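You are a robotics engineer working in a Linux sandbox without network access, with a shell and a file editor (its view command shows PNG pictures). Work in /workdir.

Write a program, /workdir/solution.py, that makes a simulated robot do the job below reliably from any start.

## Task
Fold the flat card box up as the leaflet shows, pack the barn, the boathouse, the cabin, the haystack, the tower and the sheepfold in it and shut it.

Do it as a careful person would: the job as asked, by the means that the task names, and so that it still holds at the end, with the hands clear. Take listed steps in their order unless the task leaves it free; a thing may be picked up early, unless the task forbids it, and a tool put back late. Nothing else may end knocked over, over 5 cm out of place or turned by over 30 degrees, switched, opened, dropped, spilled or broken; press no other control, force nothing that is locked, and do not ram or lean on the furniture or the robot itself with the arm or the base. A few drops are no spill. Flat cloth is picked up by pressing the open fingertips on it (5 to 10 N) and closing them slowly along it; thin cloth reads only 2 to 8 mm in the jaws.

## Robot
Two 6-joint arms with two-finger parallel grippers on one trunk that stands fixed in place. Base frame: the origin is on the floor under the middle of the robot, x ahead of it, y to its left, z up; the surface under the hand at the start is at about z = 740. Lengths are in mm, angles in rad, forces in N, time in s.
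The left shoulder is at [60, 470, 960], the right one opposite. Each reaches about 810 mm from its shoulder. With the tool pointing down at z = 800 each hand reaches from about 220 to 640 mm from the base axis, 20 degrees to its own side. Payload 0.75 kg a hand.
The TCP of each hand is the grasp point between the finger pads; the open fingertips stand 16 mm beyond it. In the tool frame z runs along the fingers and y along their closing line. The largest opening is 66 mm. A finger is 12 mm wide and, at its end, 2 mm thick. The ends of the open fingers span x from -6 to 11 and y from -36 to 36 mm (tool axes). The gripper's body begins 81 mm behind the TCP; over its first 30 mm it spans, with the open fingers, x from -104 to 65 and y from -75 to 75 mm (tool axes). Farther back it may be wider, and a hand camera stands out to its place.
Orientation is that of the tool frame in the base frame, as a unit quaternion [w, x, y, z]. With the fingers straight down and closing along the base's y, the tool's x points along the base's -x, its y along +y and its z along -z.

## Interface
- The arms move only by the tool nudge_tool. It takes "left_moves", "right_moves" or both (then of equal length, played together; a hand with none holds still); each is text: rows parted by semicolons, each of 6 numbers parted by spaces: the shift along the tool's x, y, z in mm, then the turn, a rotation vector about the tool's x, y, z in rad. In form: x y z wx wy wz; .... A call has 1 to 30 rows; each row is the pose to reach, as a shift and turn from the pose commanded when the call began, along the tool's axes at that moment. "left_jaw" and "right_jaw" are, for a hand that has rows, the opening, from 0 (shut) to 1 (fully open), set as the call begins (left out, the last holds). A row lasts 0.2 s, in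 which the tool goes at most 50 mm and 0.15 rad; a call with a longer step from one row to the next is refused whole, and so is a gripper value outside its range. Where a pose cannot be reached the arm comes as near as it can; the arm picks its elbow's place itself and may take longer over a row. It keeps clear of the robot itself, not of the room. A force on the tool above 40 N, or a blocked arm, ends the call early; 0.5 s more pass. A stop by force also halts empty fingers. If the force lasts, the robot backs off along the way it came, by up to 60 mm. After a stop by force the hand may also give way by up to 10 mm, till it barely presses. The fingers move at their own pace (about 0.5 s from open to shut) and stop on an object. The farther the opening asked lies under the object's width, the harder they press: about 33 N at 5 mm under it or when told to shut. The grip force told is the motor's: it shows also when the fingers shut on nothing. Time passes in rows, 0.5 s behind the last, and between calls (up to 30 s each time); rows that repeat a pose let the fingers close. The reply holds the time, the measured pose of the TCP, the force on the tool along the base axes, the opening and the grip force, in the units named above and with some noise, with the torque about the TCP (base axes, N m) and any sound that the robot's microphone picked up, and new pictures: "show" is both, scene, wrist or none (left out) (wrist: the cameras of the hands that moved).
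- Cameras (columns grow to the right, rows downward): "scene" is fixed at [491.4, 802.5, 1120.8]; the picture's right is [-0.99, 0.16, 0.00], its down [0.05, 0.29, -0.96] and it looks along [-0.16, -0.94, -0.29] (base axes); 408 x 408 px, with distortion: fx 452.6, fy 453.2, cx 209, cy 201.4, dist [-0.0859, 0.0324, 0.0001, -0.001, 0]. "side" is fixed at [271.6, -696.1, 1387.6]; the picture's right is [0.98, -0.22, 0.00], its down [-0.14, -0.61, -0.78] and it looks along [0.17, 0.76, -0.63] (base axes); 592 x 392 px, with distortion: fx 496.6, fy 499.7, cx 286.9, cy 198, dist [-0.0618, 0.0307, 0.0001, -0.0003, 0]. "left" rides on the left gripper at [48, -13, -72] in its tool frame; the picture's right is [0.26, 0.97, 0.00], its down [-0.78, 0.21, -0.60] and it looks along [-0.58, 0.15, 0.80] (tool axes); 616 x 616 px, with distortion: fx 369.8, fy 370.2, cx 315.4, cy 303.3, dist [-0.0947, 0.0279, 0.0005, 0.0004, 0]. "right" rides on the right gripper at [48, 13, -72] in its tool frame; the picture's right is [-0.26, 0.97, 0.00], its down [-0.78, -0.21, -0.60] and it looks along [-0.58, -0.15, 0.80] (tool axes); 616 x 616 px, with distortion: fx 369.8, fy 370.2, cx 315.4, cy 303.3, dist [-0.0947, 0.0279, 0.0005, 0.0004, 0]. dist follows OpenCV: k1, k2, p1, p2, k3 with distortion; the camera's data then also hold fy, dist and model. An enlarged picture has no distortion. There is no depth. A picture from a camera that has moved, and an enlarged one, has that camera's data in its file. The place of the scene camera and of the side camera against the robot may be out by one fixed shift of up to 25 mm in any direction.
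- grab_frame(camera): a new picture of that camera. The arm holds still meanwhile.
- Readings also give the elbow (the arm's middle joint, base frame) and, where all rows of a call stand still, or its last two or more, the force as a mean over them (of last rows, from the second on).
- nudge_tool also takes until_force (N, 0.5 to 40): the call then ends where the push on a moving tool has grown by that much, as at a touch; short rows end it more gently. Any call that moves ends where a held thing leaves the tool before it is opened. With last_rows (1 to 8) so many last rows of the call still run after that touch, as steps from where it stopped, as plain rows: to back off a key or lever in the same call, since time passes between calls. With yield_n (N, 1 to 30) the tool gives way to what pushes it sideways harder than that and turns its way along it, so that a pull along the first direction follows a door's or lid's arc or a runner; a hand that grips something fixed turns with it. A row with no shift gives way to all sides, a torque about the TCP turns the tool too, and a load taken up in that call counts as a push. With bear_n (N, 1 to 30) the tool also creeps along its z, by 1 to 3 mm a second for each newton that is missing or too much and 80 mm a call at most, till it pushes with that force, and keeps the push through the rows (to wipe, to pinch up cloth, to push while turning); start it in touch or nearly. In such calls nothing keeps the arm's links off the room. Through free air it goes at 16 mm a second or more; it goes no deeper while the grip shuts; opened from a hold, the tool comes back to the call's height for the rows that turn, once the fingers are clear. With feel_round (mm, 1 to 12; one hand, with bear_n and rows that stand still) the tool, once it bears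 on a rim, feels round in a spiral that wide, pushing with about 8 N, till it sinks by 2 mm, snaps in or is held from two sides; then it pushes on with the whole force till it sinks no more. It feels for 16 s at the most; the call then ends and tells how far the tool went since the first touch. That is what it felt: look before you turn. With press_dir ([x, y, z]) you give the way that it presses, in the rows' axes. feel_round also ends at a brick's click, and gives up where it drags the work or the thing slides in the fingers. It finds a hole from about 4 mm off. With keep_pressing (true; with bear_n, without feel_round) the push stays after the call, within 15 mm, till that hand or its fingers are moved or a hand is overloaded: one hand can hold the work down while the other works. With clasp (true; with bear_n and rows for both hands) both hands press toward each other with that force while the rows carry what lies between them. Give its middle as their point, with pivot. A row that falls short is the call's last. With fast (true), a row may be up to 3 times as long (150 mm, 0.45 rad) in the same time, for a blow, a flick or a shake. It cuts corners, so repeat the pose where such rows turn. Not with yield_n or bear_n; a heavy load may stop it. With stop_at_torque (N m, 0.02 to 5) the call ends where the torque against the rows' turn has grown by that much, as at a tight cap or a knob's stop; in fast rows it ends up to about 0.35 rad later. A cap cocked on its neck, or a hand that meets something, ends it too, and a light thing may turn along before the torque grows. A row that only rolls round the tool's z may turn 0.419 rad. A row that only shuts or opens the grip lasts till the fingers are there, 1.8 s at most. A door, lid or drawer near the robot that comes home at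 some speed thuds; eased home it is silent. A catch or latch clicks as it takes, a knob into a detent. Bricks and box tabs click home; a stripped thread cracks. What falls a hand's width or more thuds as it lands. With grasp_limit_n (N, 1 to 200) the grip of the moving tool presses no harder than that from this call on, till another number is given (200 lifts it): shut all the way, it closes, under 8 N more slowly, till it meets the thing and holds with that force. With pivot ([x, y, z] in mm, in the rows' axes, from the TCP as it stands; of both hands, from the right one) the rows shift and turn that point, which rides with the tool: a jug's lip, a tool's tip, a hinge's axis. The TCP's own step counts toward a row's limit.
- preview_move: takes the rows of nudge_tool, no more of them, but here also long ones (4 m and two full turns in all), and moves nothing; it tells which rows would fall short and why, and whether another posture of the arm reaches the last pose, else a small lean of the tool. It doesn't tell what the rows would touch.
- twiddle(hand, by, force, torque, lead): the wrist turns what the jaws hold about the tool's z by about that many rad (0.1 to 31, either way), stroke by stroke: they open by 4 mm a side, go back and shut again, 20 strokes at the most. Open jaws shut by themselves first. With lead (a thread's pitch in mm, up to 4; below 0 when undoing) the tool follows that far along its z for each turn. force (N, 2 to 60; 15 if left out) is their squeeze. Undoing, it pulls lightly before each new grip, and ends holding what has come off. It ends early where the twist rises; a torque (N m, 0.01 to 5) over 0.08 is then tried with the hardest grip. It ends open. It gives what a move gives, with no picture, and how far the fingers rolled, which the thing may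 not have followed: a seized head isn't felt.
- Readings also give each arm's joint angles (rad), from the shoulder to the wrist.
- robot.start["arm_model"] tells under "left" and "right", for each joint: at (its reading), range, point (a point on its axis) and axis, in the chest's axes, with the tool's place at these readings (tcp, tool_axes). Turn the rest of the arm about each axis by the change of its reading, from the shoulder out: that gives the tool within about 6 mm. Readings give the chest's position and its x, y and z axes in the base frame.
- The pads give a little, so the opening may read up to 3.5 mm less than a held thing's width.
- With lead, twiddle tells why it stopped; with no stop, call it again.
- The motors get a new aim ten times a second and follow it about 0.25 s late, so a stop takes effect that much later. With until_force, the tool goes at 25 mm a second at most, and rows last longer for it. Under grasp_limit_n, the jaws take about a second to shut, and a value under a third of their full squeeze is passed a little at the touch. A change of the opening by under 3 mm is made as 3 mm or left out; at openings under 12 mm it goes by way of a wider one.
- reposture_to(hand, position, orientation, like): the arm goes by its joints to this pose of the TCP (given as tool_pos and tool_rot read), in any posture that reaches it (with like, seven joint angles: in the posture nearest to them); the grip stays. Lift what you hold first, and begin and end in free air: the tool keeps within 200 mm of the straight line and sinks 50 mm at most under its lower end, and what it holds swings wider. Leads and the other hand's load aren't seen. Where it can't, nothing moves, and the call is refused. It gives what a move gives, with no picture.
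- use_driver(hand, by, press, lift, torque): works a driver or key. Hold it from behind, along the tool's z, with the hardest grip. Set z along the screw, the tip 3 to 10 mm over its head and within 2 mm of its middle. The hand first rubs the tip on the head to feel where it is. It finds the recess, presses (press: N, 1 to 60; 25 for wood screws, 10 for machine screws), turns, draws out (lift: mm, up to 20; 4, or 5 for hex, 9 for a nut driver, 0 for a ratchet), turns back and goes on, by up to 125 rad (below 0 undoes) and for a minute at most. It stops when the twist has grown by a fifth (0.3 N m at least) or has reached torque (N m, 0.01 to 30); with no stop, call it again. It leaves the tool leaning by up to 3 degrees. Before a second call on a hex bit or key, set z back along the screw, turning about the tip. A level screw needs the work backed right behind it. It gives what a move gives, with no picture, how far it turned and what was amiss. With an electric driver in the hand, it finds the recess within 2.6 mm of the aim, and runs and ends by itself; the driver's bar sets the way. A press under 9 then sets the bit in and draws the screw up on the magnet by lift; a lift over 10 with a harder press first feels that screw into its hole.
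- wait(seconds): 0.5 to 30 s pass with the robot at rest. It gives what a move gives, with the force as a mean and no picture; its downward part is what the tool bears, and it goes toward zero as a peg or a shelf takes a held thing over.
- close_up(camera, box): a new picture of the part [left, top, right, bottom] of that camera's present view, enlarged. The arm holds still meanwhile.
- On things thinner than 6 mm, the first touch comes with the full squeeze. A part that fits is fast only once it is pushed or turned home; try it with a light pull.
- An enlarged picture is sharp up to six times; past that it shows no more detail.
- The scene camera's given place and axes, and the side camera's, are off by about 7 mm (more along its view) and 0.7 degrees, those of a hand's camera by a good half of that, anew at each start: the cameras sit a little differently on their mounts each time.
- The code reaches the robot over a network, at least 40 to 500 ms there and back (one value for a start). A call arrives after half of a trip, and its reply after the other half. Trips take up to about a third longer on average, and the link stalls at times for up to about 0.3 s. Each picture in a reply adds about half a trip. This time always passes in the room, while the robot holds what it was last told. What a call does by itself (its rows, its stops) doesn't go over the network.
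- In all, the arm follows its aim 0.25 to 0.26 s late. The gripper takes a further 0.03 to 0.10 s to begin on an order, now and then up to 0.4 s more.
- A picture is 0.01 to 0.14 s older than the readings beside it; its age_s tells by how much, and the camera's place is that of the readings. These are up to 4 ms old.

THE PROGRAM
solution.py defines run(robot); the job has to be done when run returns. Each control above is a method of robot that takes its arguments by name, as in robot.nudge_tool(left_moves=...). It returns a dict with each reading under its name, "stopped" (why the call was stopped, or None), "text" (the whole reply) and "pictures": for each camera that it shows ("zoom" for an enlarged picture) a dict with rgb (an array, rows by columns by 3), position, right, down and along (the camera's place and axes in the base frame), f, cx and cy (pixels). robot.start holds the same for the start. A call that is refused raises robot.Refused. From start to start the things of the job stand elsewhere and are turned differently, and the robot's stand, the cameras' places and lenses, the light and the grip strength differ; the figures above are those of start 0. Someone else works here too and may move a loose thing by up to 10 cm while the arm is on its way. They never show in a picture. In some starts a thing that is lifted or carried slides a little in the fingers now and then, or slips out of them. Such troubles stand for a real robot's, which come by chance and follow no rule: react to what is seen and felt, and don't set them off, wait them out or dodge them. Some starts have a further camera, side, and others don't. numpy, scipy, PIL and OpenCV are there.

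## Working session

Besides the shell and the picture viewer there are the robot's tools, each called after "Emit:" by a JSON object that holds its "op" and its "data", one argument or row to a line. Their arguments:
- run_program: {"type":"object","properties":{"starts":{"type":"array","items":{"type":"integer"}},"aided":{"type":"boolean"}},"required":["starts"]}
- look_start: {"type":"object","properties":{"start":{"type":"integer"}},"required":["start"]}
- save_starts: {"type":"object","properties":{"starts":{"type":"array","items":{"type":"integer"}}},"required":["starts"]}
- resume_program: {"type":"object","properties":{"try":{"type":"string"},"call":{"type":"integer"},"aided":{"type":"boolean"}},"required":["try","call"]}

Start 0 reads:
time: 0.0
left_tool_pos: [269.9, 106.0, 1062.9]
left_tool_rot: [-0.004, 0.001, 1.0, 0.005]
left_ft_force: [0.2, 0.5, -0.2]
left_torque: [0.03, 0.01, -0.02]
left_gripper_width: 66.0
left_gripper_force: 0.1
left_joint angles: [1.047, 0.22, 0.0, 1.274, 0.002, 1.662, 1.045]
left_elbow: [122.0, 363.0, 1240.1]
right_tool_pos: [318.3, -154.5, 1060.8]
right_tool_rot: [-0.005, -0.001, 1.0, -0.004]
right_ft_force: [0.3, 0.3, 0.5]
right_torque: [-0.06, 0.01, 0.0]
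right_gripper_width: 66.0
right_gripper_force: 0.0
right_joint angles: [0.883, 0.175, 0.0, 1.344, 0.003, 1.637, 0.881]
right_elbow: [129.9, -384.0, 1244.9]
chest position: [0.1, -0.0, 960.1]
chest axes: [[1.0, 0.0, 0.0], [0.0, 1.0, 0.0], [0.0, 0.0, 1.0]]
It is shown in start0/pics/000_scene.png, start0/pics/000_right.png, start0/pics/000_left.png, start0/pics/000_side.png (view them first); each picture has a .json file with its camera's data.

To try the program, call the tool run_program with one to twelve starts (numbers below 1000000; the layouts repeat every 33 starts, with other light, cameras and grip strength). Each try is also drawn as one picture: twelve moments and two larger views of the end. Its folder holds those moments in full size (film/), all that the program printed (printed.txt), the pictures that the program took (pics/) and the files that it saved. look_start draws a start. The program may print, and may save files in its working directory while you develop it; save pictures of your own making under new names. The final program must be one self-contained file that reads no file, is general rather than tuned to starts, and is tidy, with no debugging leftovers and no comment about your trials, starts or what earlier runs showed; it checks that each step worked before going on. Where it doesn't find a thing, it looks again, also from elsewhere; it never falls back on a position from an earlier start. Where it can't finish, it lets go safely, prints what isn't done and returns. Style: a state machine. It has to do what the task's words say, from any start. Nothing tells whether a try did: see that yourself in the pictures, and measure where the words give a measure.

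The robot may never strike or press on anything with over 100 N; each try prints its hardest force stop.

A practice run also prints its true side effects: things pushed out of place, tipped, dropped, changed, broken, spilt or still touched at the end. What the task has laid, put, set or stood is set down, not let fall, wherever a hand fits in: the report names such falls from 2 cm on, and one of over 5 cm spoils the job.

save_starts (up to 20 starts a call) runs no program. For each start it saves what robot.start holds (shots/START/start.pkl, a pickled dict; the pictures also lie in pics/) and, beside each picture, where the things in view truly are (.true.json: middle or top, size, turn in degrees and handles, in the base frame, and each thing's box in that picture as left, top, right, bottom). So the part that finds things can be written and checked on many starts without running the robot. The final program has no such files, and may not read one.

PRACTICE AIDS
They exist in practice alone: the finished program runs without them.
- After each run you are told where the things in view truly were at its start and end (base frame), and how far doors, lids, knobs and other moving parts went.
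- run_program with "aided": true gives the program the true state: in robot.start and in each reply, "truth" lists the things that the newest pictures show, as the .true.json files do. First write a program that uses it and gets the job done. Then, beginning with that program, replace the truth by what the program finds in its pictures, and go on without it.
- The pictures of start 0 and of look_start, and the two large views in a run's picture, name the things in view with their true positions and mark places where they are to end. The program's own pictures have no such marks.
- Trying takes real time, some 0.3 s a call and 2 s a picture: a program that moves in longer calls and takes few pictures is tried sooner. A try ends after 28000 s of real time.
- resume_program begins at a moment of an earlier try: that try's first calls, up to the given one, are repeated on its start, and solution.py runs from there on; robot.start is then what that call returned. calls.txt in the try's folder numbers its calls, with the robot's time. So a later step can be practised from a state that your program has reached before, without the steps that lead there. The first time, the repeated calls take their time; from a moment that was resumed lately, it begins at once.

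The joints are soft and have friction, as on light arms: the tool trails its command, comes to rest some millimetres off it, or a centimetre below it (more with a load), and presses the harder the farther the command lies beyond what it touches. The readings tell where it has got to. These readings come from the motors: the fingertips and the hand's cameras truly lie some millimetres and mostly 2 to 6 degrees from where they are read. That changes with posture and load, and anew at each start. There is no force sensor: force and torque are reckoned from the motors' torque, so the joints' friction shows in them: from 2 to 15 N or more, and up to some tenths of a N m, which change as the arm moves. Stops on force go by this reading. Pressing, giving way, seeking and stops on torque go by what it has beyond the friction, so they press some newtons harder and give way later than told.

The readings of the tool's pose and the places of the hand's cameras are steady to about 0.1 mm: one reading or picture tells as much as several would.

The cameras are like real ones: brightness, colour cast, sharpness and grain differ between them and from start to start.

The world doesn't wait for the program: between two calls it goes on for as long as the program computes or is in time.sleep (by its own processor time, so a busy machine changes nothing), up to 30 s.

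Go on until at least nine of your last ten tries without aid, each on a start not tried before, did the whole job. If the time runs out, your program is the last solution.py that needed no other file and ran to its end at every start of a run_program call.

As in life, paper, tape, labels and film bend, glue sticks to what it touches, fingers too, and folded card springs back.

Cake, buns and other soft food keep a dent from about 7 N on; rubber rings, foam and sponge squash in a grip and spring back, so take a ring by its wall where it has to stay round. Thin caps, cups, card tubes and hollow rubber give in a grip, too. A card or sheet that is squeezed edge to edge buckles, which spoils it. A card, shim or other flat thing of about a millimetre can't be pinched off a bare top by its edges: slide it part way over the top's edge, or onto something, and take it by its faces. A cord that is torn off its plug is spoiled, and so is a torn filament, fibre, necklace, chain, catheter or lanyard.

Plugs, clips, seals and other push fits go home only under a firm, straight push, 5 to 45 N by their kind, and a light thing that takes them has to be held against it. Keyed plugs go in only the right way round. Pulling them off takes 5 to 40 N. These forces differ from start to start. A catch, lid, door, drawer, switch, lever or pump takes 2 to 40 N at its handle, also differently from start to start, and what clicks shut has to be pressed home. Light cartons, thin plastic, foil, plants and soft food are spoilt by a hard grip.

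```bash
cd /workdir; ls -laR . | head -50; cat start0/pics/*.json; nproc; free -g; python3 -c "import cv2, scipy, numpy; print(cv2.__version__, scipy.__version__, numpy.__version__)"
```

```text
.:
total 16
drwxr-xr-x  4 agent agent 4096 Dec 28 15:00 .
drwxr-xr-x 22 root  root  4096 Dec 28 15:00 ..
drwxr-xr-x  2 agent agent 4096 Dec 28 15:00 pics
drwxr-xr-x  3 agent agent 4096 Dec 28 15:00 start0

./pics:
total 8
drwxr-xr-x 2 agent agent 4096 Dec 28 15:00 .
drwxr-xr-x 4 agent agent 4096 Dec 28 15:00 ..

./start0:
total 12
drwxr-xr-x 3 agent agent 4096 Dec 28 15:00 .
drwxr-xr-x 4 agent agent 4096 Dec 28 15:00 ..
drwxr-xr-x 2 agent agent 4096 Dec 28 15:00 pics

./start0/pics:
total 1684
drwxr-xr-x 2 agent agent   4096 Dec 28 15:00 .
drwxr-xr-x 3 agent agent   4096 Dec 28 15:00 ..
-rw-r--r-- 1 agent agent    273 Jan  1  1970 000_left.json
-rw-r--r-- 1 agent agent 522600 Jan  1  1970 000_left.png
-rw-r--r-- 1 agent agent    275 Jan  1  1970 000_right.json
-rw-r--r-- 1 agent agent 563885 Jan  1  1970 000_right.png
-rw-r--r-- 1 agent agent    273 Jan  1  1970 000_scene.json
-rw-r--r-- 1 agent agent 219286 Jan  1  1970 000_scene.png
-rw-r--r-- 1 agent agent    275 Jan  1  1970 000_side.json
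-rw-r--r-- 1 agent agent 387492 Jan  1  1970 000_side.png
{"position": [223.3, 92.9, 1135.0], "right": [-0.2554, 0.9668, 0.0123], "down": [0.7806, 0.1986, 0.5926], "along": [0.5705, 0.1609, -0.8054], "f": 369.8, "cx": 315.4, "cy": 303.3, "fy": 370.2, "dist": [-0.0947, 0.0279, 0.0005, 0.0004, 0], "model": "radial", "age_s": 0.055}{"position": [270.2, -141.2, 1133.3], "right": [0.2543, 0.967, -0.0114], "down": [0.7824, -0.1987, 0.5903], "along": [0.5686, -0.159, -0.8071], "f": 369.8, "cx": 315.4, "cy": 303.3, "fy": 370.2, "dist": [-0.0947, 0.0279, 0.0005, 0.0004, 0], "model": "radial", "age_s": 0.051}{"position": [491.4, 802.5, 1120.8], "right": [-0.9864, 0.1646, 0.0], "down": [0.0483, 0.2897, -0.9559], "along": [-0.1573, -0.9428, -0.2937], "f": 452.6, "cx": 209.0, "cy": 201.4, "fy": 453.2, "dist": [-0.0859, 0.0324, 0.0001, -0.001, 0], "model": "radial", "age_s": 0.09}{"position": [271.6, -696.1, 1387.6], "right": [0.9759, -0.2183, 0.0], "down": [-0.1374, -0.6143, -0.777], "along": [0.1696, 0.7582, -0.6295], "f": 496.6, "cx": 286.9, "cy": 198.0, "fy": 499.7, "dist": [-0.0618, 0.0307, 0.0001, -0.0003, 0], "model": "radial", "age_s": 0.053}2
               total        used        free      shared  buff/cache   available
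Mem:               3           0           3           0           0           3
Swap:              0           0           0
4.12.0 1.16.1 2.3.5
```

View /workdir/start0/pics/000_scene.png

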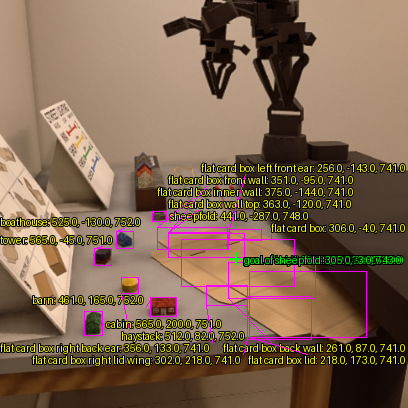

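View /workdir/start0/pics/000_right.png

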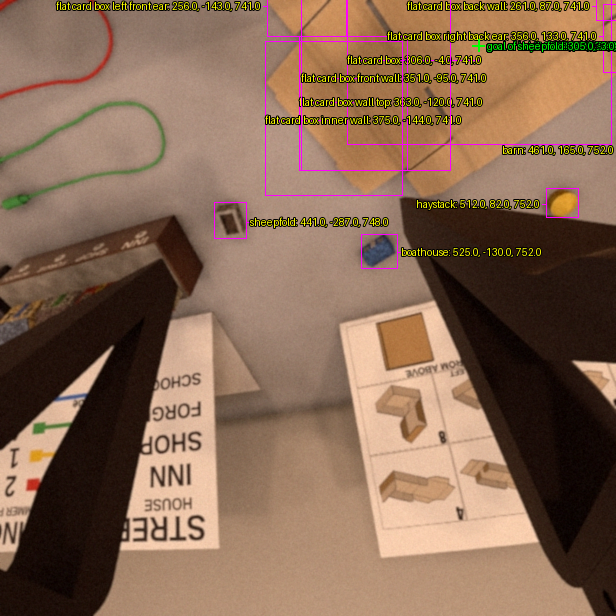

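View /workdir/start0/pics/000_left.png

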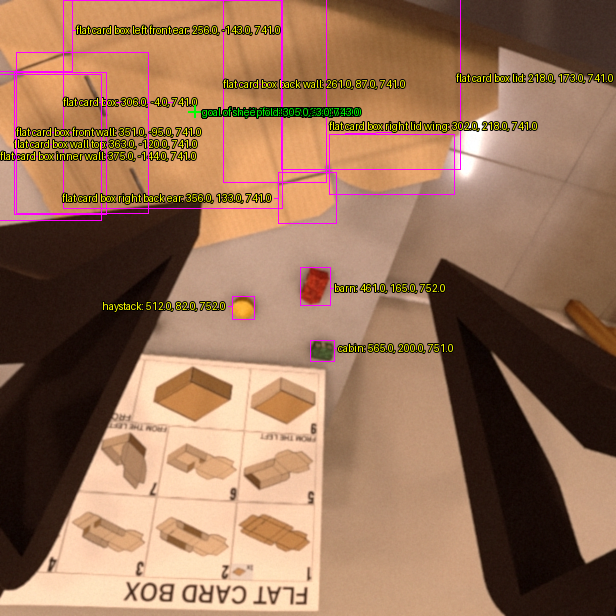

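View /workdir/start0/pics/000_side.png

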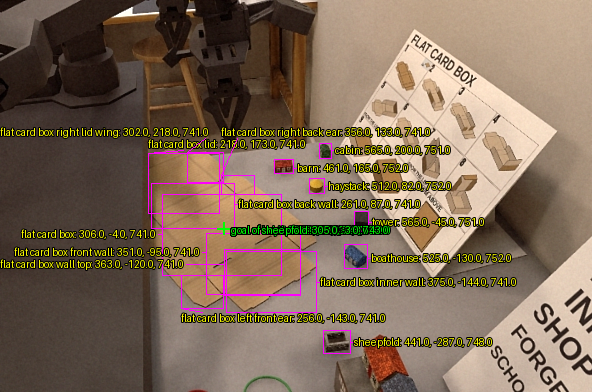

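Emit:
{"op": "save_starts", "data": {
  "starts": [0,1,2,3,4,5,6,7,8,9,10,11,12,13,14,15,16,17,18,19]
}}

```text
shots/0: start.pkl, pics/000_scene.true.json, pics/000_right.true.json, pics/000_left.true.json, pics/000_side.true.json
shots/1: start.pkl, pics/000_scene.true.json, pics/000_right.true.json, pics/000_left.true.json, pics/000_side.true.json
shots/2: start.pkl, pics/000_scene.true.json, pics/000_right.true.json, pics/000_left.true.json, pics/000_side.true.json
shots/3: start.pkl, pics/000_scene.true.json, pics/000_right.true.json, pics/000_left.true.json, pics/000_side.true.json
shots/4: start.pkl, pics/000_scene.true.json, pics/000_right.true.json, pics/000_left.true.json, pics/000_side.true.json
shots/5: start.pkl, pics/000_scene.true.json, pics/000_right.true.json, pics/000_left.true.json, pics/000_side.true.json
shots/6: start.pkl, pics/000_scene.true.json, pics/000_right.true.json, pics/000_left.true.json, pics/000_side.true.json
shots/7: start.pkl, pics/000_scene.true.json, pics/000_right.true.json, pics/000_left.true.json, pics/000_side.true.json
shots/8: start.pkl, pics/000_scene.true.json, pics/000_right.true.json, pics/000_left.true.json, pics/000_side.true.json
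shots/9: start.pkl, pics/000_scene.true.json, pics/000_right.true.json, pics/000_left.true.json, pics/000_side.true.json
shots/10: start.pkl, pics/000_scene.true.json, pics/000_right.true.json, pics/000_left.true.json, pics/000_side.true.json
shots/11: start.pkl, pics/000_scene.true.json, pics/000_right.true.json, pics/000_left.true.json, pics/000_side.true.json
shots/12: start.pkl, pics/000_scene.true.json, pics/000_right.true.json, pics/000_left.true.json, pics/000_side.true.json
shots/13: start.pkl, pics/000_scene.true.json, pics/000_right.true.json, pics/000_left.true.json, pics/000_side.true.json
shots/14: start.pkl, pics/000_scene.true.json, pics/000_right.true.json, pics/000_left.true.json, pics/000_side.true.json
shots/15: start.pkl, pics/000_scene.true.json, pics/000_right.true.json, pics/000_left.true.json, pics/000_side.true.json
shots/16: start.pkl, pics/000_scene.true.json, pics/000_right.true.json, pics/000_left.true.json, pics/000_side.true.json
shots/17: start.pkl, pics/000_scene.true.json, pics/000_right.true.json, pics/000_left.true.json, pics/000_side.true.json
shots/18: start.pkl, pics/000_scene.true.json, pics/000_right.true.json, pics/000_left.true.json, pics/000_side.true.json
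shots/19: start.pkl, pics/000_scene.true.json, pics/000_right.true.json, pics/000_left.true.json, pics/000_side.true.json
```

Emit:
{"op": "look_start", "data": {
  "start": 1
}}

```text
time: 0.0
left_tool_pos: [347.3, 70.6, 989.1]
left_tool_rot: [-0.003, 0.0, 1.0, 0.006]
left_ft_force: [-0.3, -0.4, 0.1]
left_torque: [-0.02, -0.02, -0.02]
left_gripper_width: 66.0
left_gripper_force: 0.1
left_joint angles: [0.948, 0.496, 0.0, 1.098, 0.0, 1.564, 0.946]
left_elbow: [174.1, 312.1, 1195.0]
right_tool_pos: [368.6, -196.5, 977.8]
right_tool_rot: [-0.004, -0.002, 1.0, -0.003]
right_ft_force: [0.2, 0.1, -0.5]
right_torque: [0.02, -0.03, 0.0]
right_gripper_width: 66.0
right_gripper_force: 0.3
right_joint angles: [0.724, 0.211, 0.0, 1.573, 0.002, 1.37, 0.721]
right_elbow: [151.1, -389.9, 1241.1]
chest position: [0.1, 0.1, 959.9]
chest axes: [[1.0, 0.0004, 0.0], [-0.0004, 1.0, 0.0], [0.0, 0.0, 1.0]]
pictures: runs/002_start1/pics/000_scene.png, runs/002_start1/pics/000_right.png, runs/002_start1/pics/000_left.png, runs/002_start1/pics/000_side.png
```

Emit:
{"op": "save_starts", "data": {
  "starts": [20,21,22,23,24,25,26,27,28,29,30,31,32,33,34,35,36,37,38,39]
}}

```text
shots/20: start.pkl, pics/000_scene.true.json, pics/000_right.true.json, pics/000_left.true.json, pics/000_side.true.json
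shots/21: start.pkl, pics/000_scene.true.json, pics/000_right.true.json, pics/000_left.true.json, pics/000_side.true.json
shots/22: start.pkl, pics/000_scene.true.json, pics/000_right.true.json, pics/000_left.true.json, pics/000_side.true.json
shots/23: start.pkl, pics/000_scene.true.json, pics/000_right.true.json, pics/000_left.true.json, pics/000_side.true.json
shots/24: start.pkl, pics/000_scene.true.json, pics/000_right.true.json, pics/000_left.true.json, pics/000_side.true.json
shots/25: start.pkl, pics/000_scene.true.json, pics/000_right.true.json, pics/000_left.true.json, pics/000_side.true.json
shots/26: start.pkl, pics/000_scene.true.json, pics/000_right.true.json, pics/000_left.true.json, pics/000_side.true.json
shots/27: start.pkl, pics/000_scene.true.json, pics/000_right.true.json, pics/000_left.true.json, pics/000_side.true.json
shots/28: start.pkl, pics/000_scene.true.json, pics/000_right.true.json, pics/000_left.true.json, pics/000_side.true.json
shots/29: start.pkl, pics/000_scene.true.json, pics/000_right.true.json, pics/000_left.true.json, pics/000_side.true.json
shots/30: start.pkl, pics/000_scene.true.json, pics/000_right.true.json, pics/000_left.true.json, pics/000_side.true.json
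shots/31: start.pkl, pics/000_scene.true.json, pics/000_right.true.json, pics/000_left.true.json, pics/000_side.true.json
shots/32: start.pkl, pics/000_scene.true.json, pics/000_right.true.json, pics/000_left.true.json, pics/000_side.true.json
shots/33: start.pkl, pics/000_scene.true.json, pics/000_right.true.json, pics/000_left.true.json, pics/000_side.true.json
shots/34: start.pkl, pics/000_scene.true.json, pics/000_right.true.json, pics/000_left.true.json, pics/000_side.true.json
shots/35: start.pkl, pics/000_scene.true.json, pics/000_right.true.json, pics/000_left.true.json, pics/000_side.true.json
shots/36: start.pkl, pics/000_scene.true.json, pics/000_right.true.json, pics/000_left.true.json, pics/000_side.true.json
shots/37: start.pkl, pics/000_scene.true.json, pics/000_right.true.json, pics/000_left.true.json, pics/000_side.true.json
shots/38: start.pkl, pics/000_scene.true.json, pics/000_right.true.json, pics/000_left.true.json, pics/000_side.true.json
shots/39: start.pkl, pics/000_scene.true.json, pics/000_right.true.json, pics/000_left.true.json, pics/000_side.true.json
```

```bash
cd /workdir; ls shots/0 shots/0/pics; python3 -c "
import pickle,json
d=pickle.load(open('shots/0/start.pkl','rb'))
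for k,v in d.items():
    if k=='pictures':
        for c,p in v.items(): print(c,{a:(b if a!='rgb' else b.shape) for a,b in p.items()})
    else: print(k,':',v)
"; cat shots/0/pics/000_side.true.json
```

```text
shots/0:
pics
start.pkl

shots/0/pics:
000_left.json
000_left.png
000_left.true.json
000_right.json
000_right.png
000_right.true.json
000_scene.json
000_scene.png
000_scene.true.json
000_side.json
000_side.png
000_side.true.json
stopped : None
text : time: 0.0
left_tool_pos: [269.9, 106.0, 1062.9]
left_tool_rot: [-0.004, 0.001, 1.0, 0.005]
left_ft_force: [0.2, 0.5, -0.2]
left_torque: [0.03, 0.01, -0.02]
left_gripper_width: 66.0
left_gripper_force: 0.1
left_joint angles: [1.047, 0.22, 0.0, 1.274, 0.002, 1.662, 1.045]
left_elbow: [122.0, 363.0, 1240.1]
right_tool_pos: [318.3, -154.5, 1060.8]
right_tool_rot: [-0.005, -0.001, 1.0, -0.004]
right_ft_force: [0.3, 0.3, 0.5]
right_torque: [-0.06, 0.01, 0.0]
right_gripper_width: 66.0
right_gripper_force: 0.0
right_joint angles: [0.883, 0.175, 0.0, 1.344, 0.003, 1.637, 0.881]
right_elbow: [129.9, -384.0, 1244.9]
chest position: [0.1, -0.0, 960.1]
chest axes: [[1.0, 0.0, 0.0], [0.0, 1.0, 0.0], [0.0, 0.0, 1.0]]
time : 0.0
left_tool_pos : [269.9, 106.0, 1062.9]
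left_tool_rot : [-0.004, 0.001, 1.0, 0.005]
left_ft_force : [0.2, 0.5, -0.2]
left_torque : [0.03, 0.01, -0.02]
left_gripper_width : 66.0
left_gripper_force : 0.1
left_joint angles : [1.047, 0.22, 0.0, 1.274, 0.002, 1.662, 1.045]
left_elbow : [122.0, 363.0, 1240.1]
right_tool_pos : [318.3, -154.5, 1060.8]
right_tool_rot : [-0.005, -0.001, 1.0, -0.004]
right_ft_force : [0.3, 0.3, 0.5]
right_torque : [-0.06, 0.01, 0.0]
right_gripper_width : 66.0
right_gripper_force : 0.0
right_joint angles : [0.883, 0.175, 0.0, 1.344, 0.003, 1.637, 0.881]
right_elbow : [129.9, -384.0, 1244.9]
chest position : [0.1, -0.0, 960.1]
chest axes : [[1.0, 0.0, 0.0], [0.0, 1.0, 0.0], [0.0, 0.0, 1.0]]
scene {'position': array([ 491.4,  802.5, 1120.8]), 'right': array([-0.9864,  0.1646,  0.    ]), 'down': array([ 0.0483,  0.2897, -0.9559]), 'along': array([-0.1573, -0.9428, -0.2937]), 'f': 452.6, 'cx': 209.0, 'cy': 201.4, 'fy': 453.2, 'dist': array([-0.0859,  0.0324,  0.0001, -0.001 ,  0.    ]), 'model': 'radial', 'age_s': 0.09, 'rgb': (408, 408, 3)}
right {'position': array([ 270.2, -141.2, 1133.3]), 'right': array([ 0.2543,  0.967 , -0.0114]), 'down': array([ 0.7824, -0.1987,  0.5903]), 'along': array([ 0.5686, -0.159 , -0.8071]), 'f': 369.8, 'cx': 315.4, 'cy': 303.3, 'fy': 370.2, 'dist': array([-0.0947,  0.0279,  0.0005,  0.0004,  0.    ]), 'model': 'radial', 'age_s': 0.051, 'rgb': (616, 616, 3)}
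left {'position': array([ 223.3,   92.9, 1135. ]), 'right': array([-0.2554,  0.9668,  0.0123]), 'down': array([0.7806, 0.1986, 0.5926]), 'along': array([ 0.5705,  0.1609, -0.8054]), 'f': 369.8, 'cx': 315.4, 'cy': 303.3, 'fy': 370.2, 'dist': array([-0.0947,  0.0279,  0.0005,  0.0004,  0.    ]), 'model': 'radial', 'age_s': 0.055, 'rgb': (616, 616, 3)}
side {'position': array([ 271.6, -696.1, 1387.6]), 'right': array([ 0.9759, -0.2183,  0.    ]), 'down': array([-0.1374, -0.6143, -0.777 ]), 'along': array([ 0.1696,  0.7582, -0.6295]), 'f': 496.6, 'cx': 286.9, 'cy': 198.0, 'fy': 499.7, 'dist': array([-0.0618,  0.0307,  0.0001, -0.0003,  0.    ]), 'model': 'radial', 'age_s': 0.053, 'rgb': (392, 592, 3)}
arm_model : {'left': {'at': [1.04667, 0.22061, 0.00017, 1.27392, 0.00209, 1.66068, 1.04493], 'range': [[-3.05433, 3.05433], [-1.81514, 1.22173], [0.0, 0.0], [0.03491, 3.10669], [-3.05433, 3.05433], [-1.8326, 2.19911], [-3.05433, 3.05433]], 'point': [[60.0, 470.0, -48.0], [60.0, 470.0, 0.0], [60.0, 470.0, 0.0], [121.9, 362.9, 279.7], [221.7, 190.2, 294.9], [271.6, 103.9, 302.6], [270.7, 105.0, 197.8]], 'axis': [[0.0, 0.0, -1.0], [0.8658, 0.5004, 0.0], [0.0, 0.0, 0.0], [0.8658, 0.5004, 0.0], [-0.499, 0.8633, -0.0762], [0.8659, 0.5003, -0.0021], [0.0087, -0.0107, 0.9999]], 'slides': [False, False, False, False, False, False, False], 'tcp': [270.0, 106.0, 102.8], 'tool_axes': [[-1.0, 0.0011, 0.0079], [0.0012, 0.9999, 0.0107], [-0.0079, 0.0107, -0.9999]]}, 'right': {'at': [0.88366, 0.17471, 0.0, 1.34373, 0.00297, 1.63677, 0.88191], 'range': [[-3.05433, 3.05433], [-1.81514, 1.22173], [0.0, 0.0], [0.03491, 3.10669], [-3.05433, 3.05433], [-1.8326, 2.19911], [-3.05433, 3.05433]], 'point': [[60.0, -470.0, -48.1], [60.0, -470.0, 0.0], [60.0, -470.0, 0.0], [130.3, -384.4, 285.1], [257.0, -230.0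, 295.5], [320.3, -152.7, 300.8], [319.2, -153.7, 196.0]], 'axis': [[0.0, 0.0, 1.0], [-0.7731, 0.6343, 0.0], [0.0, 0.0, 0.0], [-0.7731, 0.6343, 0.0], [0.6334, 0.772, 0.0523], [-0.7732, 0.6342, 0.0029], [-0.0109, -0.0088, -0.9999]], 'slides': [False, False, False, False, False, False, False], 'tcp': [318.2, -154.5, 101.0], 'tool_axes': [[-0.9999, -0.0011, 0.0101], [-0.0012, 1.0, -0.0087], [-0.0101, -0.0088, -0.9999]]}}
{"time_s": 0.0, "things": [{"name": "flat card box", "centre": [306.0, -4.0, 741.0], "size": [163.0, 153.0, 3.0], "yaw": 26.0, "tilt": 0, "foot_top_z": [740.0, 743.0], "box": [162, 194, 281, 275]}, {"name": "barn", "centre": [461.0, 165.0, 752.0], "size": [38.0, 24.0, 24.0], "yaw": 174.0, "tilt": 0, "foot_top_z": [740.0, 764.0], "box": [274, 159, 293, 173]}, {"name": "flat card box inside", "top": [305.0, -3.0, 743.0], "size": [136.0, 116.0], "yaw": 26.0}, {"name": "boathouse", "centre": [525.0, -130.0, 752.0], "size": [34.0, 22.0, 24.0], "yaw": 114.0, "tilt": 0, "foot_top_z": [740.0, 764.0], "box": [344, 244, 367, 268]}, {"name": "cabin", "centre": [565.0, 200.0, 751.0], "size": [28.0, 20.0, 22.0], "yaw": 87.0, "tilt": 0, "foot_top_z": [740.0, 762.0], "box": [319, 143, 331, 158]}, {"name": "haystack", "centre": [512.0, 82.0, 752.0], "size": [28.0, 28.0, 24.0], "yaw": 174.0, "tilt": 0, "foot_top_z": [740.0, 764.0], "box": [309, 178, 324, 193]}, {"name": "tower", "centre": [565.0, -45.0, 751.0], "size": [30.0, 24.0, 22.0], "yaw": 71.0, "tilt": 0, "foot_top_z": [740.0, 762.0], "box": [354, 211, 368, 231]}, {"name": "sheepfold", "centre": [441.0, -287.0, 748.0], "size": [34.0, 24.0, 17.0], "yaw": 175.0, "tilt": 0, "foot_top_z": [740.0, 757.0], "box": [323, 330, 350, 353]}, {"name": "flat card box back wall", "centre": [261.0, 87.0, 741.0], "moves": "turns", "axis":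 [0.9, 0.44, 0.0], "pivot": [272.0, 64.0, 741.0], "now": -0.0, "shut_open": [90.0, 0.0], "box": [151, 183, 234, 228]}, {"name": "flat card box wall top", "centre": [363.0, -120.0, 741.0], "moves": "turns", "axis": [-0.9, -0.44, 0.0], "pivot": [362.0, -117.0, 741.0], "now": -0.0, "shut_open": [90.0, 0.0], "box": [224, 249, 300, 295]}, {"name": "flat card box inner wall", "centre": [375.0, -144.0, 741.0], "handles": [[383.0, -159.0, 741.0]], "moves": "turns", "axis": [-0.9, -0.44, 0.0], "pivot": [365.0, -123.0, 741.0], "now": -0.0, "shut_open": [90.0, 0.0], "box": [226, 251, 316, 312]}, {"name": "flat card box front wall", "centre": [351.0, -95.0, 741.0], "moves": "turns", "axis": [-0.9, -0.44, 0.0], "pivot": [340.0, -73.0, 741.0], "now": -0.0, "shut_open": [90.0, 0.0], "box": [206, 233, 300, 294]}, {"name": "flat card box left front ear", "centre": [256.0, -143.0, 741.0], "handles": [[275.0, -159.0, 741.0]], "moves": "turns", "axis": [-0.9, -0.44, 0.0], "pivot": [243.0, -117.0, 741.0], "now": -0.0, "shut_open": [90.0, 0.0], "box": [181, 275, 223, 308]}, {"name": "flat card box lid", "centre": [218.0, 173.0, 741.0], "moves": "turns", "axis": [0.9, 0.44, 0.0], "pivot": [250.0, 108.0, 741.0], "now": -0.0, "shut_open": [90.0, 0.0], "box": [148, 153, 219, 213]}, {"name": "flat card box right back ear", "centre": [356.0, 133.0, 741.0], "handles": [[343.0, 150.0, 741.0]], "moves": "turns", "axis": [0.9, 0.44, 0.0], "pivot": [369.0, 109.0, 741.0], "now": 0.0, "shut_open": [90.0, 0.0], "box": [221, 175, 254, 194]}, {"name": "flat card box right lid wing", "centre": [302.0, 218.0, 741.0], "handles": [[310.0, 234.0, 741.0]], "moves": "turns", "axis": [0.44, -0.9, 0.0], "pivot": [287.0, 207.0, 741.0], "now": 0.0, "shut_open": [90.0, 0.0], "box": [187, 152, 223, 182]}]}
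```

```bash
cd /workdir; cat > /tmp/sum.py <<'E'
import json,glob,pickle
for s in range(40):
    th={}
    for f in glob.glob(f'shots/{s}/pics/*.true.json'):
        for t in json.load(open(f))['things']: th[t['name']]=t
    b=th['flat card box']
    d=pickle.load(open(f'shots/{s}/start.pkl','rb'))
    print(s,b['centre'],b['size'],b['yaw'],th.get('flat card box inside',{}).get('size'),list(d['pictures']), d['chest position'], d['left_tool_pos'], d['right_tool_pos'])
    print('    ',' '.join(f"{n}:{t['centre'][:2]}" for n,t in th.items() if not n.startswith('flat')))
allth={}
for s in range(40):
    for f in glob.glob(f'shots/{s}/pics/*.true.json'):
        for t in json.load(open(f))['things']: allth.setdefault(t['name'],set()).add(str(t.get('size')))
for k,v in allth.items(): print(k,v)
E
python3 /tmp/sum.py
```

```text
0 [306.0, -4.0, 741.0] [163.0, 153.0, 3.0] 26.0 [136.0, 116.0] ['scene', 'right', 'left', 'side'] [0.1, -0.0, 960.1] [269.9, 106.0, 1062.9] [318.3, -154.5, 1060.8]
     barn:[461.0, 165.0] boathouse:[525.0, -130.0] cabin:[565.0, 200.0] haystack:[512.0, 82.0] tower:[565.0, -45.0] sheepfold:[441.0, -287.0]
1 [283.0, -18.0, 741.0] [163.0, 153.0, 3.0] -8.0 [136.0, 116.0] ['scene', 'right', 'left', 'side'] [0.1, 0.1, 959.9] [347.3, 70.6, 989.1] [368.6, -196.5, 977.8]
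     barn:[558.0, 182.0] boathouse:[518.0, -107.0] cabin:[563.0, -70.0] haystack:[570.0, -187.0] tower:[553.0, -297.0] sheepfold:[525.0, 77.0]
2 [300.0, -103.0, 741.0] [163.0, 153.0, 3.0] 27.0 [136.0, 116.0] ['scene', 'right', 'left', 'side'] [-0.0, -0.1, 960.0] [351.1, 46.7, 993.8] [437.1, -347.4, 994.9]
     barn:[482.0, 13.0] boathouse:[505.0, -132.0] cabin:[502.0, 115.0] haystack:[423.0, 57.0] tower:[511.0, -251.0] sheepfold:[450.0, -269.0] green lead:[323.0, -408.0]
3 [288.0, -17.0, 741.0] [163.0, 153.0, 3.0] 29.0 [136.0, 116.0] ['scene', 'right', 'left', 'side'] [0.3, 0.0, 960.1] [380.3, 174.6, 999.4] [328.3, -132.1, 1056.0]
     barn:[522.0, 102.0] boathouse:[436.0, -225.0] cabin:[404.0, 199.0] haystack:[550.0, -152.0] tower:[574.0, 35.0] sheepfold:[552.0, -34.0]
4 [279.0, -96.0, 741.0] [163.0, 153.0, 3.0] -22.0 [136.0, 116.0] ['scene', 'right', 'left', 'side'] [-0.1, -0.0, 960.1] [285.2, 54.2, 1046.9] [324.3, -265.0, 1072.1]
     barn:[543.0, -32.0] boathouse:[554.0, -161.0] cabin:[443.0, -277.0] haystack:[563.0, 61.0] tower:[453.0, -177.0] sheepfold:[481.0, -98.0]
5 [289.0, 58.0, 741.0] [163.0, 153.0, 3.0] -13.0 [136.0, 116.0] ['scene', 'right', 'left', 'side'] [-0.0, -0.0, 960.2] [372.8, 189.3, 1000.2] [340.4, -96.8, 978.4]
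     barn:[567.0, 186.0] boathouse:[483.0, 28.0] cabin:[457.0, -118.0] haystack:[560.0, -152.0] tower:[496.0, 86.0] sheepfold:[551.0, -77.0]
6 [333.0, -61.0, 741.0] [163.0, 153.0, 3.0] 27.0 [136.0, 116.0] ['scene', 'right', 'left', 'side'] [0.1, 0.1, 960.0] [340.9, 701.3, 1046.3] [330.9, -125.9, 994.4]
     barn:[543.0, 73.0] boathouse:[501.0, 170.0] cabin:[490.0, 59.0] haystack:[552.0, -81.0] tower:[491.0, -265.0] sheepfold:[585.0, -24.0]
7 [285.0, -17.0, 741.0] [163.0, 153.0, 3.0] -5.0 [136.0, 116.0] ['scene', 'right', 'left', 'side'] [0.0, -0.2, 960.1] [337.1, 109.4, 1034.8] [362.2, -209.2, 995.8]
     barn:[497.0, 32.0] boathouse:[493.0, 155.0] cabin:[557.0, -229.0] haystack:[506.0, -140.0] tower:[409.0, -296.0] sheepfold:[580.0, -77.0]
8 [335.0, -37.0, 741.0] [163.0, 153.0, 3.0] 7.0 [136.0, 116.0] ['scene', 'right', 'left', 'side'] [0.0, -0.0, 960.0] [323.3, 144.7, 1060.9] [369.8, -193.1, 999.4]
     barn:[565.0, 193.0] boathouse:[544.0, -40.0] cabin:[512.0, 164.0] haystack:[524.0, -97.0] tower:[583.0, -223.0] sheepfold:[499.0, -224.0]
9 [298.0, -15.0, 741.0] [163.0, 153.0, 3.0] 39.0 [136.0, 116.0] ['scene', 'right', 'left', 'side'] [0.0, -0.0, 960.3] [436.5, 308.9, 1003.1] [281.6, -68.6, 1033.9]
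     barn:[470.0, 194.0] boathouse:[546.0, 135.0] cabin:[580.0, 222.0] haystack:[574.0, 61.0] tower:[460.0, 75.0] sheepfold:[523.0, -94.0]
10 [289.0, -104.0, 741.0] [163.0, 153.0, 3.0] 7.0 [136.0, 116.0] ['scene', 'right', 'left', 'side'] [0.1, 0.1, 960.1] [330.5, 127.8, 1006.3] [312.9, -165.4, 1068.1]
     barn:[498.0, -20.0] boathouse:[498.0, 120.0] cabin:[588.0, 161.0] haystack:[475.0, -212.0] tower:[553.0, -16.0] sheepfold:[572.0, -169.0]
11 [415.0, -219.0, 741.0] [163.0, 153.0, 3.0] 26.0 [136.0, 116.0] ['scene', 'right', 'left', 'side'] [-0.3, -0.1, 959.8] [287.4, 39.5, 1065.9] [313.9, -164.1, 1051.9]
     barn:[478.0, 9.0] boathouse:[559.0, 49.0] cabin:[443.0, 104.0] haystack:[571.0, -49.0] tower:[612.0, -276.0] sheepfold:[614.0, -109.0]
12 [383.0, -34.0, 741.0] [163.0, 153.0, 3.0] 3.0 [136.0, 116.0] ['scene', 'right', 'left', 'side'] [-0.0, -0.1, 960.1] [324.3, 142.0, 1022.2] [318.9, -152.7, 1033.1]
     barn:[566.0, 57.0] boathouse:[581.0, -50.0] cabin:[560.0, 119.0] haystack:[566.0, 204.0] tower:[548.0, -189.0] sheepfold:[478.0, -300.0]
13 [349.0, -4.0, 741.0] [163.0, 153.0, 3.0] -11.0 [136.0, 116.0] ['scene', 'right', 'left', 'side'] [0.1, 0.1, 959.9] [363.6, 206.4, 986.7] [336.5, -110.1, 999.5]
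     barn:[594.0, 213.0] boathouse:[590.0, -82.0] cabin:[537.0, 254.0] haystack:[539.0, -19.0] tower:[588.0, 42.0] sheepfold:[551.0, -194.0]
14 [310.0, 17.0, 741.0] [163.0, 153.0, 3.0] 33.0 [136.0, 116.0] ['scene', 'right', 'left', 'side'] [-0.0, 0.0, 960.1] [326.6, 137.1, 1024.6] [339.9, -99.2, 1010.2]
     barn:[425.0, 215.0] boathouse:[564.0, -40.0] cabin:[494.0, 41.0] haystack:[442.0, -177.0] tower:[489.0, 151.0] sheepfold:[516.0, -142.0]
15 [325.0, -50.0, 741.0] [163.0, 153.0, 3.0] -18.0 [136.0, 116.0] ['scene', 'right', 'left', 'side'] [-0.1, 0.1, 959.9] [281.3, 69.3, 1050.4] [370.4, -194.3, 1026.1]
     barn:[559.0, 76.0] boathouse:[533.0, -132.0] cabin:[543.0, 172.0] haystack:[490.0, -193.0] tower:[548.0, -14.0] sheepfold:[492.0, -69.0]
16 [313.0, -130.0, 741.0] [163.0, 153.0, 3.0] 6.0 [136.0, 116.0] ['scene', 'right', 'left', 'side'] [0.0, 0.1, 959.9] [348.7, 59.3, 977.4] [344.4, -237.6, 997.1]
     barn:[528.0, 86.0] boathouse:[544.0, 207.0] cabin:[532.0, 27.0] haystack:[564.0, -88.0] tower:[502.0, -115.0] sheepfold:[474.0, -328.0]
17 [396.0, -165.0, 741.0] [163.0, 153.0, 3.0] 28.0 [136.0, 116.0] ['scene', 'right', 'left', 'side'] [-0.2, 0.1, 959.9] [343.8, 83.9, 971.0] [358.1, -216.2, 1050.5]
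     barn:[563.0, -101.0] boathouse:[557.0, -19.0] cabin:[472.0, 94.0] haystack:[578.0, 141.0] tower:[623.0, -176.0] sheepfold:[632.0, -330.0]
18 [341.0, 11.0, 741.0] [163.0, 153.0, 3.0] 32.0 [136.0, 116.0] ['scene', 'right', 'left', 'side'] [-0.1, -0.1, 960.0] [288.4, 32.1, 1060.9] [409.5, -287.5, 1028.6]
     barn:[597.0, -26.0] boathouse:[420.0, 196.0] cabin:[353.0, -287.0] haystack:[602.0, -168.0] tower:[581.0, -300.0] sheepfold:[464.0, -204.0] green lead:[323.0, -408.0]
19 [369.0, -51.0, 741.0] [163.0, 153.0, 3.0] 2.0 [136.0, 116.0] ['scene', 'right', 'left', 'side'] [-0.1, -0.1, 960.1] [334.0, 116.4, 1004.6] [384.6, -163.7, 976.6]
     barn:[539.0, -30.0] boathouse:[575.0, 189.0] cabin:[493.0, -312.0] haystack:[578.0, 82.0] tower:[577.0, -117.0] sheepfold:[568.0, 28.0]
20 [358.0, -140.0, 741.0] [163.0, 153.0, 3.0] 21.0 [136.0, 116.0] ['scene', 'right', 'left', 'side'] [-0.1, 0.1, 960.1] [337.8, 105.6, 1027.9] [360.5, -211.4, 971.6]
     barn:[578.0, 159.0] boathouse:[516.0, -31.0] cabin:[421.0, 150.0] haystack:[554.0, 65.0] tower:[591.0, -197.0] sheepfold:[535.0, -268.0]
21 [279.0, 45.0, 741.0] [163.0, 153.0, 3.0] -16.0 [136.0, 116.0] ['scene', 'right', 'left', 'side'] [-0.1, -0.1, 960.1] [324.8, 142.0, 1049.7] [394.0, -138.2, 975.2]
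     barn:[526.0, 205.0] boathouse:[516.0, 135.0] cabin:[582.0, -108.0] haystack:[551.0, 82.0] tower:[421.0, -176.0] sheepfold:[546.0, -35.0]
22 [297.0, 130.0, 741.0] [163.0, 153.0, 3.0] -21.0 [136.0, 116.0] ['scene', 'right', 'left', 'side'] [0.1, -0.0, 960.1] [419.4, 289.0, 982.1] [342.3, -89.7, 1018.9]
     barn:[516.0, 185.0] boathouse:[483.0, -44.0] cabin:[587.0, -135.0] haystack:[587.0, 309.0] tower:[545.0, -211.0] sheepfold:[514.0, 36.0]
23 [281.0, -33.0, 741.0] [163.0, 153.0, 3.0] 0.0 [136.0, 116.0] ['scene', 'right', 'left', 'side'] [-0.0, -0.1, 959.9] [279.3, 79.0, 1065.8] [323.4, -144.2, 1001.1]
     barn:[510.0, -43.0] boathouse:[458.0, 100.0] cabin:[441.0, 159.0] haystack:[536.0, 26.0] tower:[502.0, -128.0] sheepfold:[417.0, -232.0]
24 [282.0, -93.0, 741.0] [163.0, 153.0, 3.0] -4.0 [136.0, 116.0] ['scene', 'right', 'left', 'side'] [0.0, 0.0, 960.0] [337.6, 106.4, 1017.3] [368.3, -197.4, 989.3]
     barn:[474.0, -94.0] boathouse:[554.0, 105.0] cabin:[581.0, -67.0] haystack:[456.0, 32.0] tower:[478.0, -196.0] sheepfold:[576.0, -133.0]
25 [289.0, 12.0, 741.0] [163.0, 153.0, 3.0] 34.0 [136.0, 116.0] ['scene', 'right', 'left', 'side'] [-0.1, -0.0, 960.1] [385.2, 161.9, 985.8] [343.0, -694.8, 971.2]
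     barn:[551.0, 33.0] boathouse:[567.0, 245.0] cabin:[620.0, -179.0] haystack:[414.0, 186.0] tower:[477.0, 52.0] sheepfold:[513.0, -74.0] red jack plug:[249.0, -435.0]
26 [336.0, 44.0, 741.0] [163.0, 153.0, 3.0] 3.0 [136.0, 116.0] ['scene', 'right', 'left', 'side'] [-0.1, -0.1, 960.1] [358.2, 216.7, 999.4] [338.6, -104.4, 1003.1]
     barn:[550.0, 62.0] boathouse:[575.0, -102.0] cabin:[510.0, -174.0] haystack:[509.0, 195.0] tower:[564.0, 128.0] sheepfold:[559.0, -30.0]
27 [322.0, -15.0, 741.0] [163.0, 153.0, 3.0] 10.0 [136.0, 116.0] ['scene', 'right', 'left', 'side'] [-0.1, -0.1, 959.9] [372.4, 190.3, 1005.8] [329.1, -130.8, 992.7]
     barn:[522.0, 105.0] boathouse:[546.0, 171.0] cabin:[551.0, 305.0] haystack:[496.0, 25.0] tower:[514.0, -156.0] sheepfold:[557.0, -8.0]
28 [356.0, -119.0, 741.0] [163.0, 153.0, 3.0] -1.0 [136.0, 116.0] ['scene', 'right', 'left', 'side'] [-0.0, 0.1, 960.1] [340.7, 97.8, 973.0] [323.8, -142.5, 1055.1]
     barn:[564.0, 125.0] boathouse:[590.0, 21.0] cabin:[712.0, 216.0] haystack:[604.0, -64.0] tower:[569.0, -186.0] sheepfold:[534.0, 3.0]
29 [279.0, 4.0, 741.0] [163.0, 153.0, 3.0] 21.0 [136.0, 116.0] ['scene', 'right', 'left', 'side'] [-0.1, 0.1, 960.1] [260.8, 127.6, 1074.4] [328.4, -132.4, 1052.9]
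     barn:[495.0, 109.0] boathouse:[421.0, 114.0] cabin:[459.0, -164.0] haystack:[468.0, 208.0] tower:[537.0, -56.0] sheepfold:[535.0, 28.0]
30 [301.0, 20.0, 741.0] [163.0, 153.0, 3.0] 38.0 [136.0, 116.0] ['scene', 'right', 'left', 'side'] [0.2, 0.2, 959.9] [382.4, 170.5, 991.9] [355.6, -221.2, 1051.5]
     barn:[396.0, 166.0] boathouse:[549.0, 17.0] cabin:[533.0, -304.0] haystack:[493.0, -159.0] tower:[512.0, -80.0] sheepfold:[502.0, 77.0]
31 [326.0, 25.0, 741.0] [163.0, 153.0, 3.0] 21.0 [136.0, 116.0] ['scene', 'right', 'left', 'side'] [0.1, -0.1, 960.1] [324.8, 140.9, 1048.5] [357.3, -217.7, 1001.7]
     barn:[531.0, 36.0] boathouse:[588.0, -58.0] cabin:[464.0, -194.0] haystack:[590.0, 100.0] tower:[482.0, 129.0] sheepfold:[479.0, -334.0] green lead:[323.0, -408.0]
32 [285.0, -104.0, 741.0] [163.0, 153.0, 3.0] 0.0 [136.0, 116.0] ['scene', 'right', 'left', 'side'] [-0.0, 0.1, 960.0] [345.7, 76.8, 975.2] [344.2, -238.7, 1071.0]
     barn:[524.0, 24.0] boathouse:[479.0, 127.0] cabin:[511.0, -198.0] haystack:[550.0, 131.0] tower:[536.0, -255.0] sheepfold:[558.0, -136.0]
33 [306.0, -4.0, 741.0] [163.0, 153.0, 3.0] 26.0 [136.0, 116.0] ['scene', 'right', 'left', 'side'] [0.1, 0.2, 960.0] [319.3, 152.6, 1026.6] [369.2, -195.6, 1026.6]
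     barn:[461.0, 165.0] boathouse:[525.0, -129.0] cabin:[565.0, 200.0] haystack:[512.0, 82.0] tower:[565.0, -45.0] sheepfold:[441.0, -287.0]
34 [283.0, -18.0, 741.0] [163.0, 153.0, 3.0] -8.0 [136.0, 116.0] ['scene', 'right', 'left', 'side'] [-0.0, -0.2, 960.1] [273.5, 97.7, 1068.2] [354.2, -222.0, 1073.1]
     barn:[558.0, 182.0] boathouse:[518.0, -107.0] cabin:[563.0, -70.0] haystack:[570.0, -187.0] tower:[553.0, -297.0] sheepfold:[525.0, 77.0]
35 [300.0, -103.0, 741.0] [163.0, 153.0, 3.0] 27.0 [136.0, 116.0] ['scene', 'right', 'left', 'side'] [0.1, -0.2, 960.0] [341.8, 93.9, 1037.7] [429.0, -273.7, 969.0]
     barn:[482.0, 13.0] boathouse:[505.0, -132.0] cabin:[502.0, 115.0] haystack:[423.0, 57.0] tower:[511.0, -251.0] sheepfold:[450.0, -269.0] green lead:[323.0, -408.0]
36 [288.0, -17.0, 741.0] [163.0, 153.0, 3.0] 29.0 [136.0, 116.0] ['scene', 'right', 'left', 'side'] [0.1, -0.1, 960.1] [336.6, 111.6, 1022.8] [363.3, -207.1, 1043.9]
     barn:[522.0, 102.0] boathouse:[436.0, -225.0] cabin:[404.0, 199.0] haystack:[550.0, -152.0] tower:[574.0, 35.0] sheepfold:[552.0, -34.0]
37 [279.0, -96.0, 741.0] [163.0, 153.0, 3.0] -22.0 [136.0, 116.0] ['scene', 'right', 'left', 'side'] [0.1, -0.2, 960.0] [346.2, 74.7, 992.0] [337.3, -295.2, 982.3]
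     barn:[543.0, -32.0] boathouse:[554.0, -161.0] cabin:[443.0, -277.0] haystack:[563.0, 61.0] tower:[453.0, -177.0] sheepfold:[481.0, -97.0] green lead:[323.0, -408.0]
38 [289.0, 57.0, 741.0] [163.0, 153.0, 3.0] -14.0 [136.0, 116.0] ['scene', 'right', 'left', 'side'] [-0.2, -0.0, 959.9] [332.3, 122.8, 1046.7] [391.4, -146.8, 978.3]
     barn:[567.0, 186.0] boathouse:[483.0, 28.0] cabin:[457.0, -118.0] haystack:[560.0, -152.0] tower:[496.0, 86.0] sheepfold:[551.0, -78.0] green lead:[323.0, -308.0]
39 [333.0, -61.0, 741.0] [163.0, 153.0, 3.0] 27.0 [136.0, 116.0] ['scene', 'right', 'left', 'side'] [-0.1, -0.0, 960.0] [339.2, 103.3, 1019.9] [390.8, -209.2, 1002.8]
     barn:[542.0, 73.0] boathouse:[501.0, 171.0] cabin:[490.0, 60.0] haystack:[552.0, -81.0] tower:[491.0, -265.0] sheepfold:[585.0, -23.0]
flat card box {'[163.0, 153.0, 3.0]'}
barn {'[38.0, 24.0, 24.0]'}
flat card box inside {'[136.0, 116.0]'}
boathouse {'[34.0, 22.0, 24.0]'}
cabin {'[28.0, 20.0, 22.0]'}
haystack {'[28.0, 28.0, 24.0]'}
tower {'[30.0, 24.0, 22.0]'}
sheepfold {'[34.0, 24.0, 17.0]'}
flat card box back wall {'None'}
flat card box wall top {'None'}
flat card box inner wall {'None'}
flat card box front wall {'None'}
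flat card box left front ear {'None'}
flat card box lid {'None'}
flat card box right back ear {'None'}
flat card box right lid wing {'None'}
flat card box right front ear {'None'}
flat card box right side {'None'}
green lead {'None'}
flat card box left back ear {'None'}
flat card box left lid wing {'None'}
flat card box left side {'None'}
flat card box lid flap {'None'}
red jack plug {'[12.0, 12.0, 50.0]'}
```

```bash
cd /workdir; cat > /tmp/mont.py <<'E'
import sys,cv2,numpy as np
def mont(files,out,cols,scale=1.0):
    ims=[cv2.imread(f) for f in files]
    h=max(i.shape[0] for i in ims); w=max(i.shape[1] for i in ims)
    rows=(len(ims)+cols-1)//cols
    M=np.zeros((rows*h,cols*w,3),np.uint8)
    for k,i in enumerate(ims):
        r,c=divmod(k,cols); M[r*h:r*h+i.shape[0],c*w:c*w+i.shape[1]]=i
        cv2.putText(M,files[k][-28:],(c*w+3,r*h+14),0,0.45,(0,255,0),1)
    if scale!=1: M=cv2.resize(M,None,fx=scale,fy=scale,interpolation=cv2.INTER_AREA if scale<1 else cv2.INTER_CUBIC)
    cv2.imwrite(out,M)
if __name__=='__main__':
    mont(sys.argv[4:],sys.argv[1],int(sys.argv[2]),float(sys.argv[3]))
E
mkdir -p tools v; cp /tmp/mont.py tools/; python3 tools/mont.py v/a.png 3 1 shots/{0,1,2,3,4,5,6,7,8,9,10,11}/pics/000_side.png
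```

```text
(no output)
```

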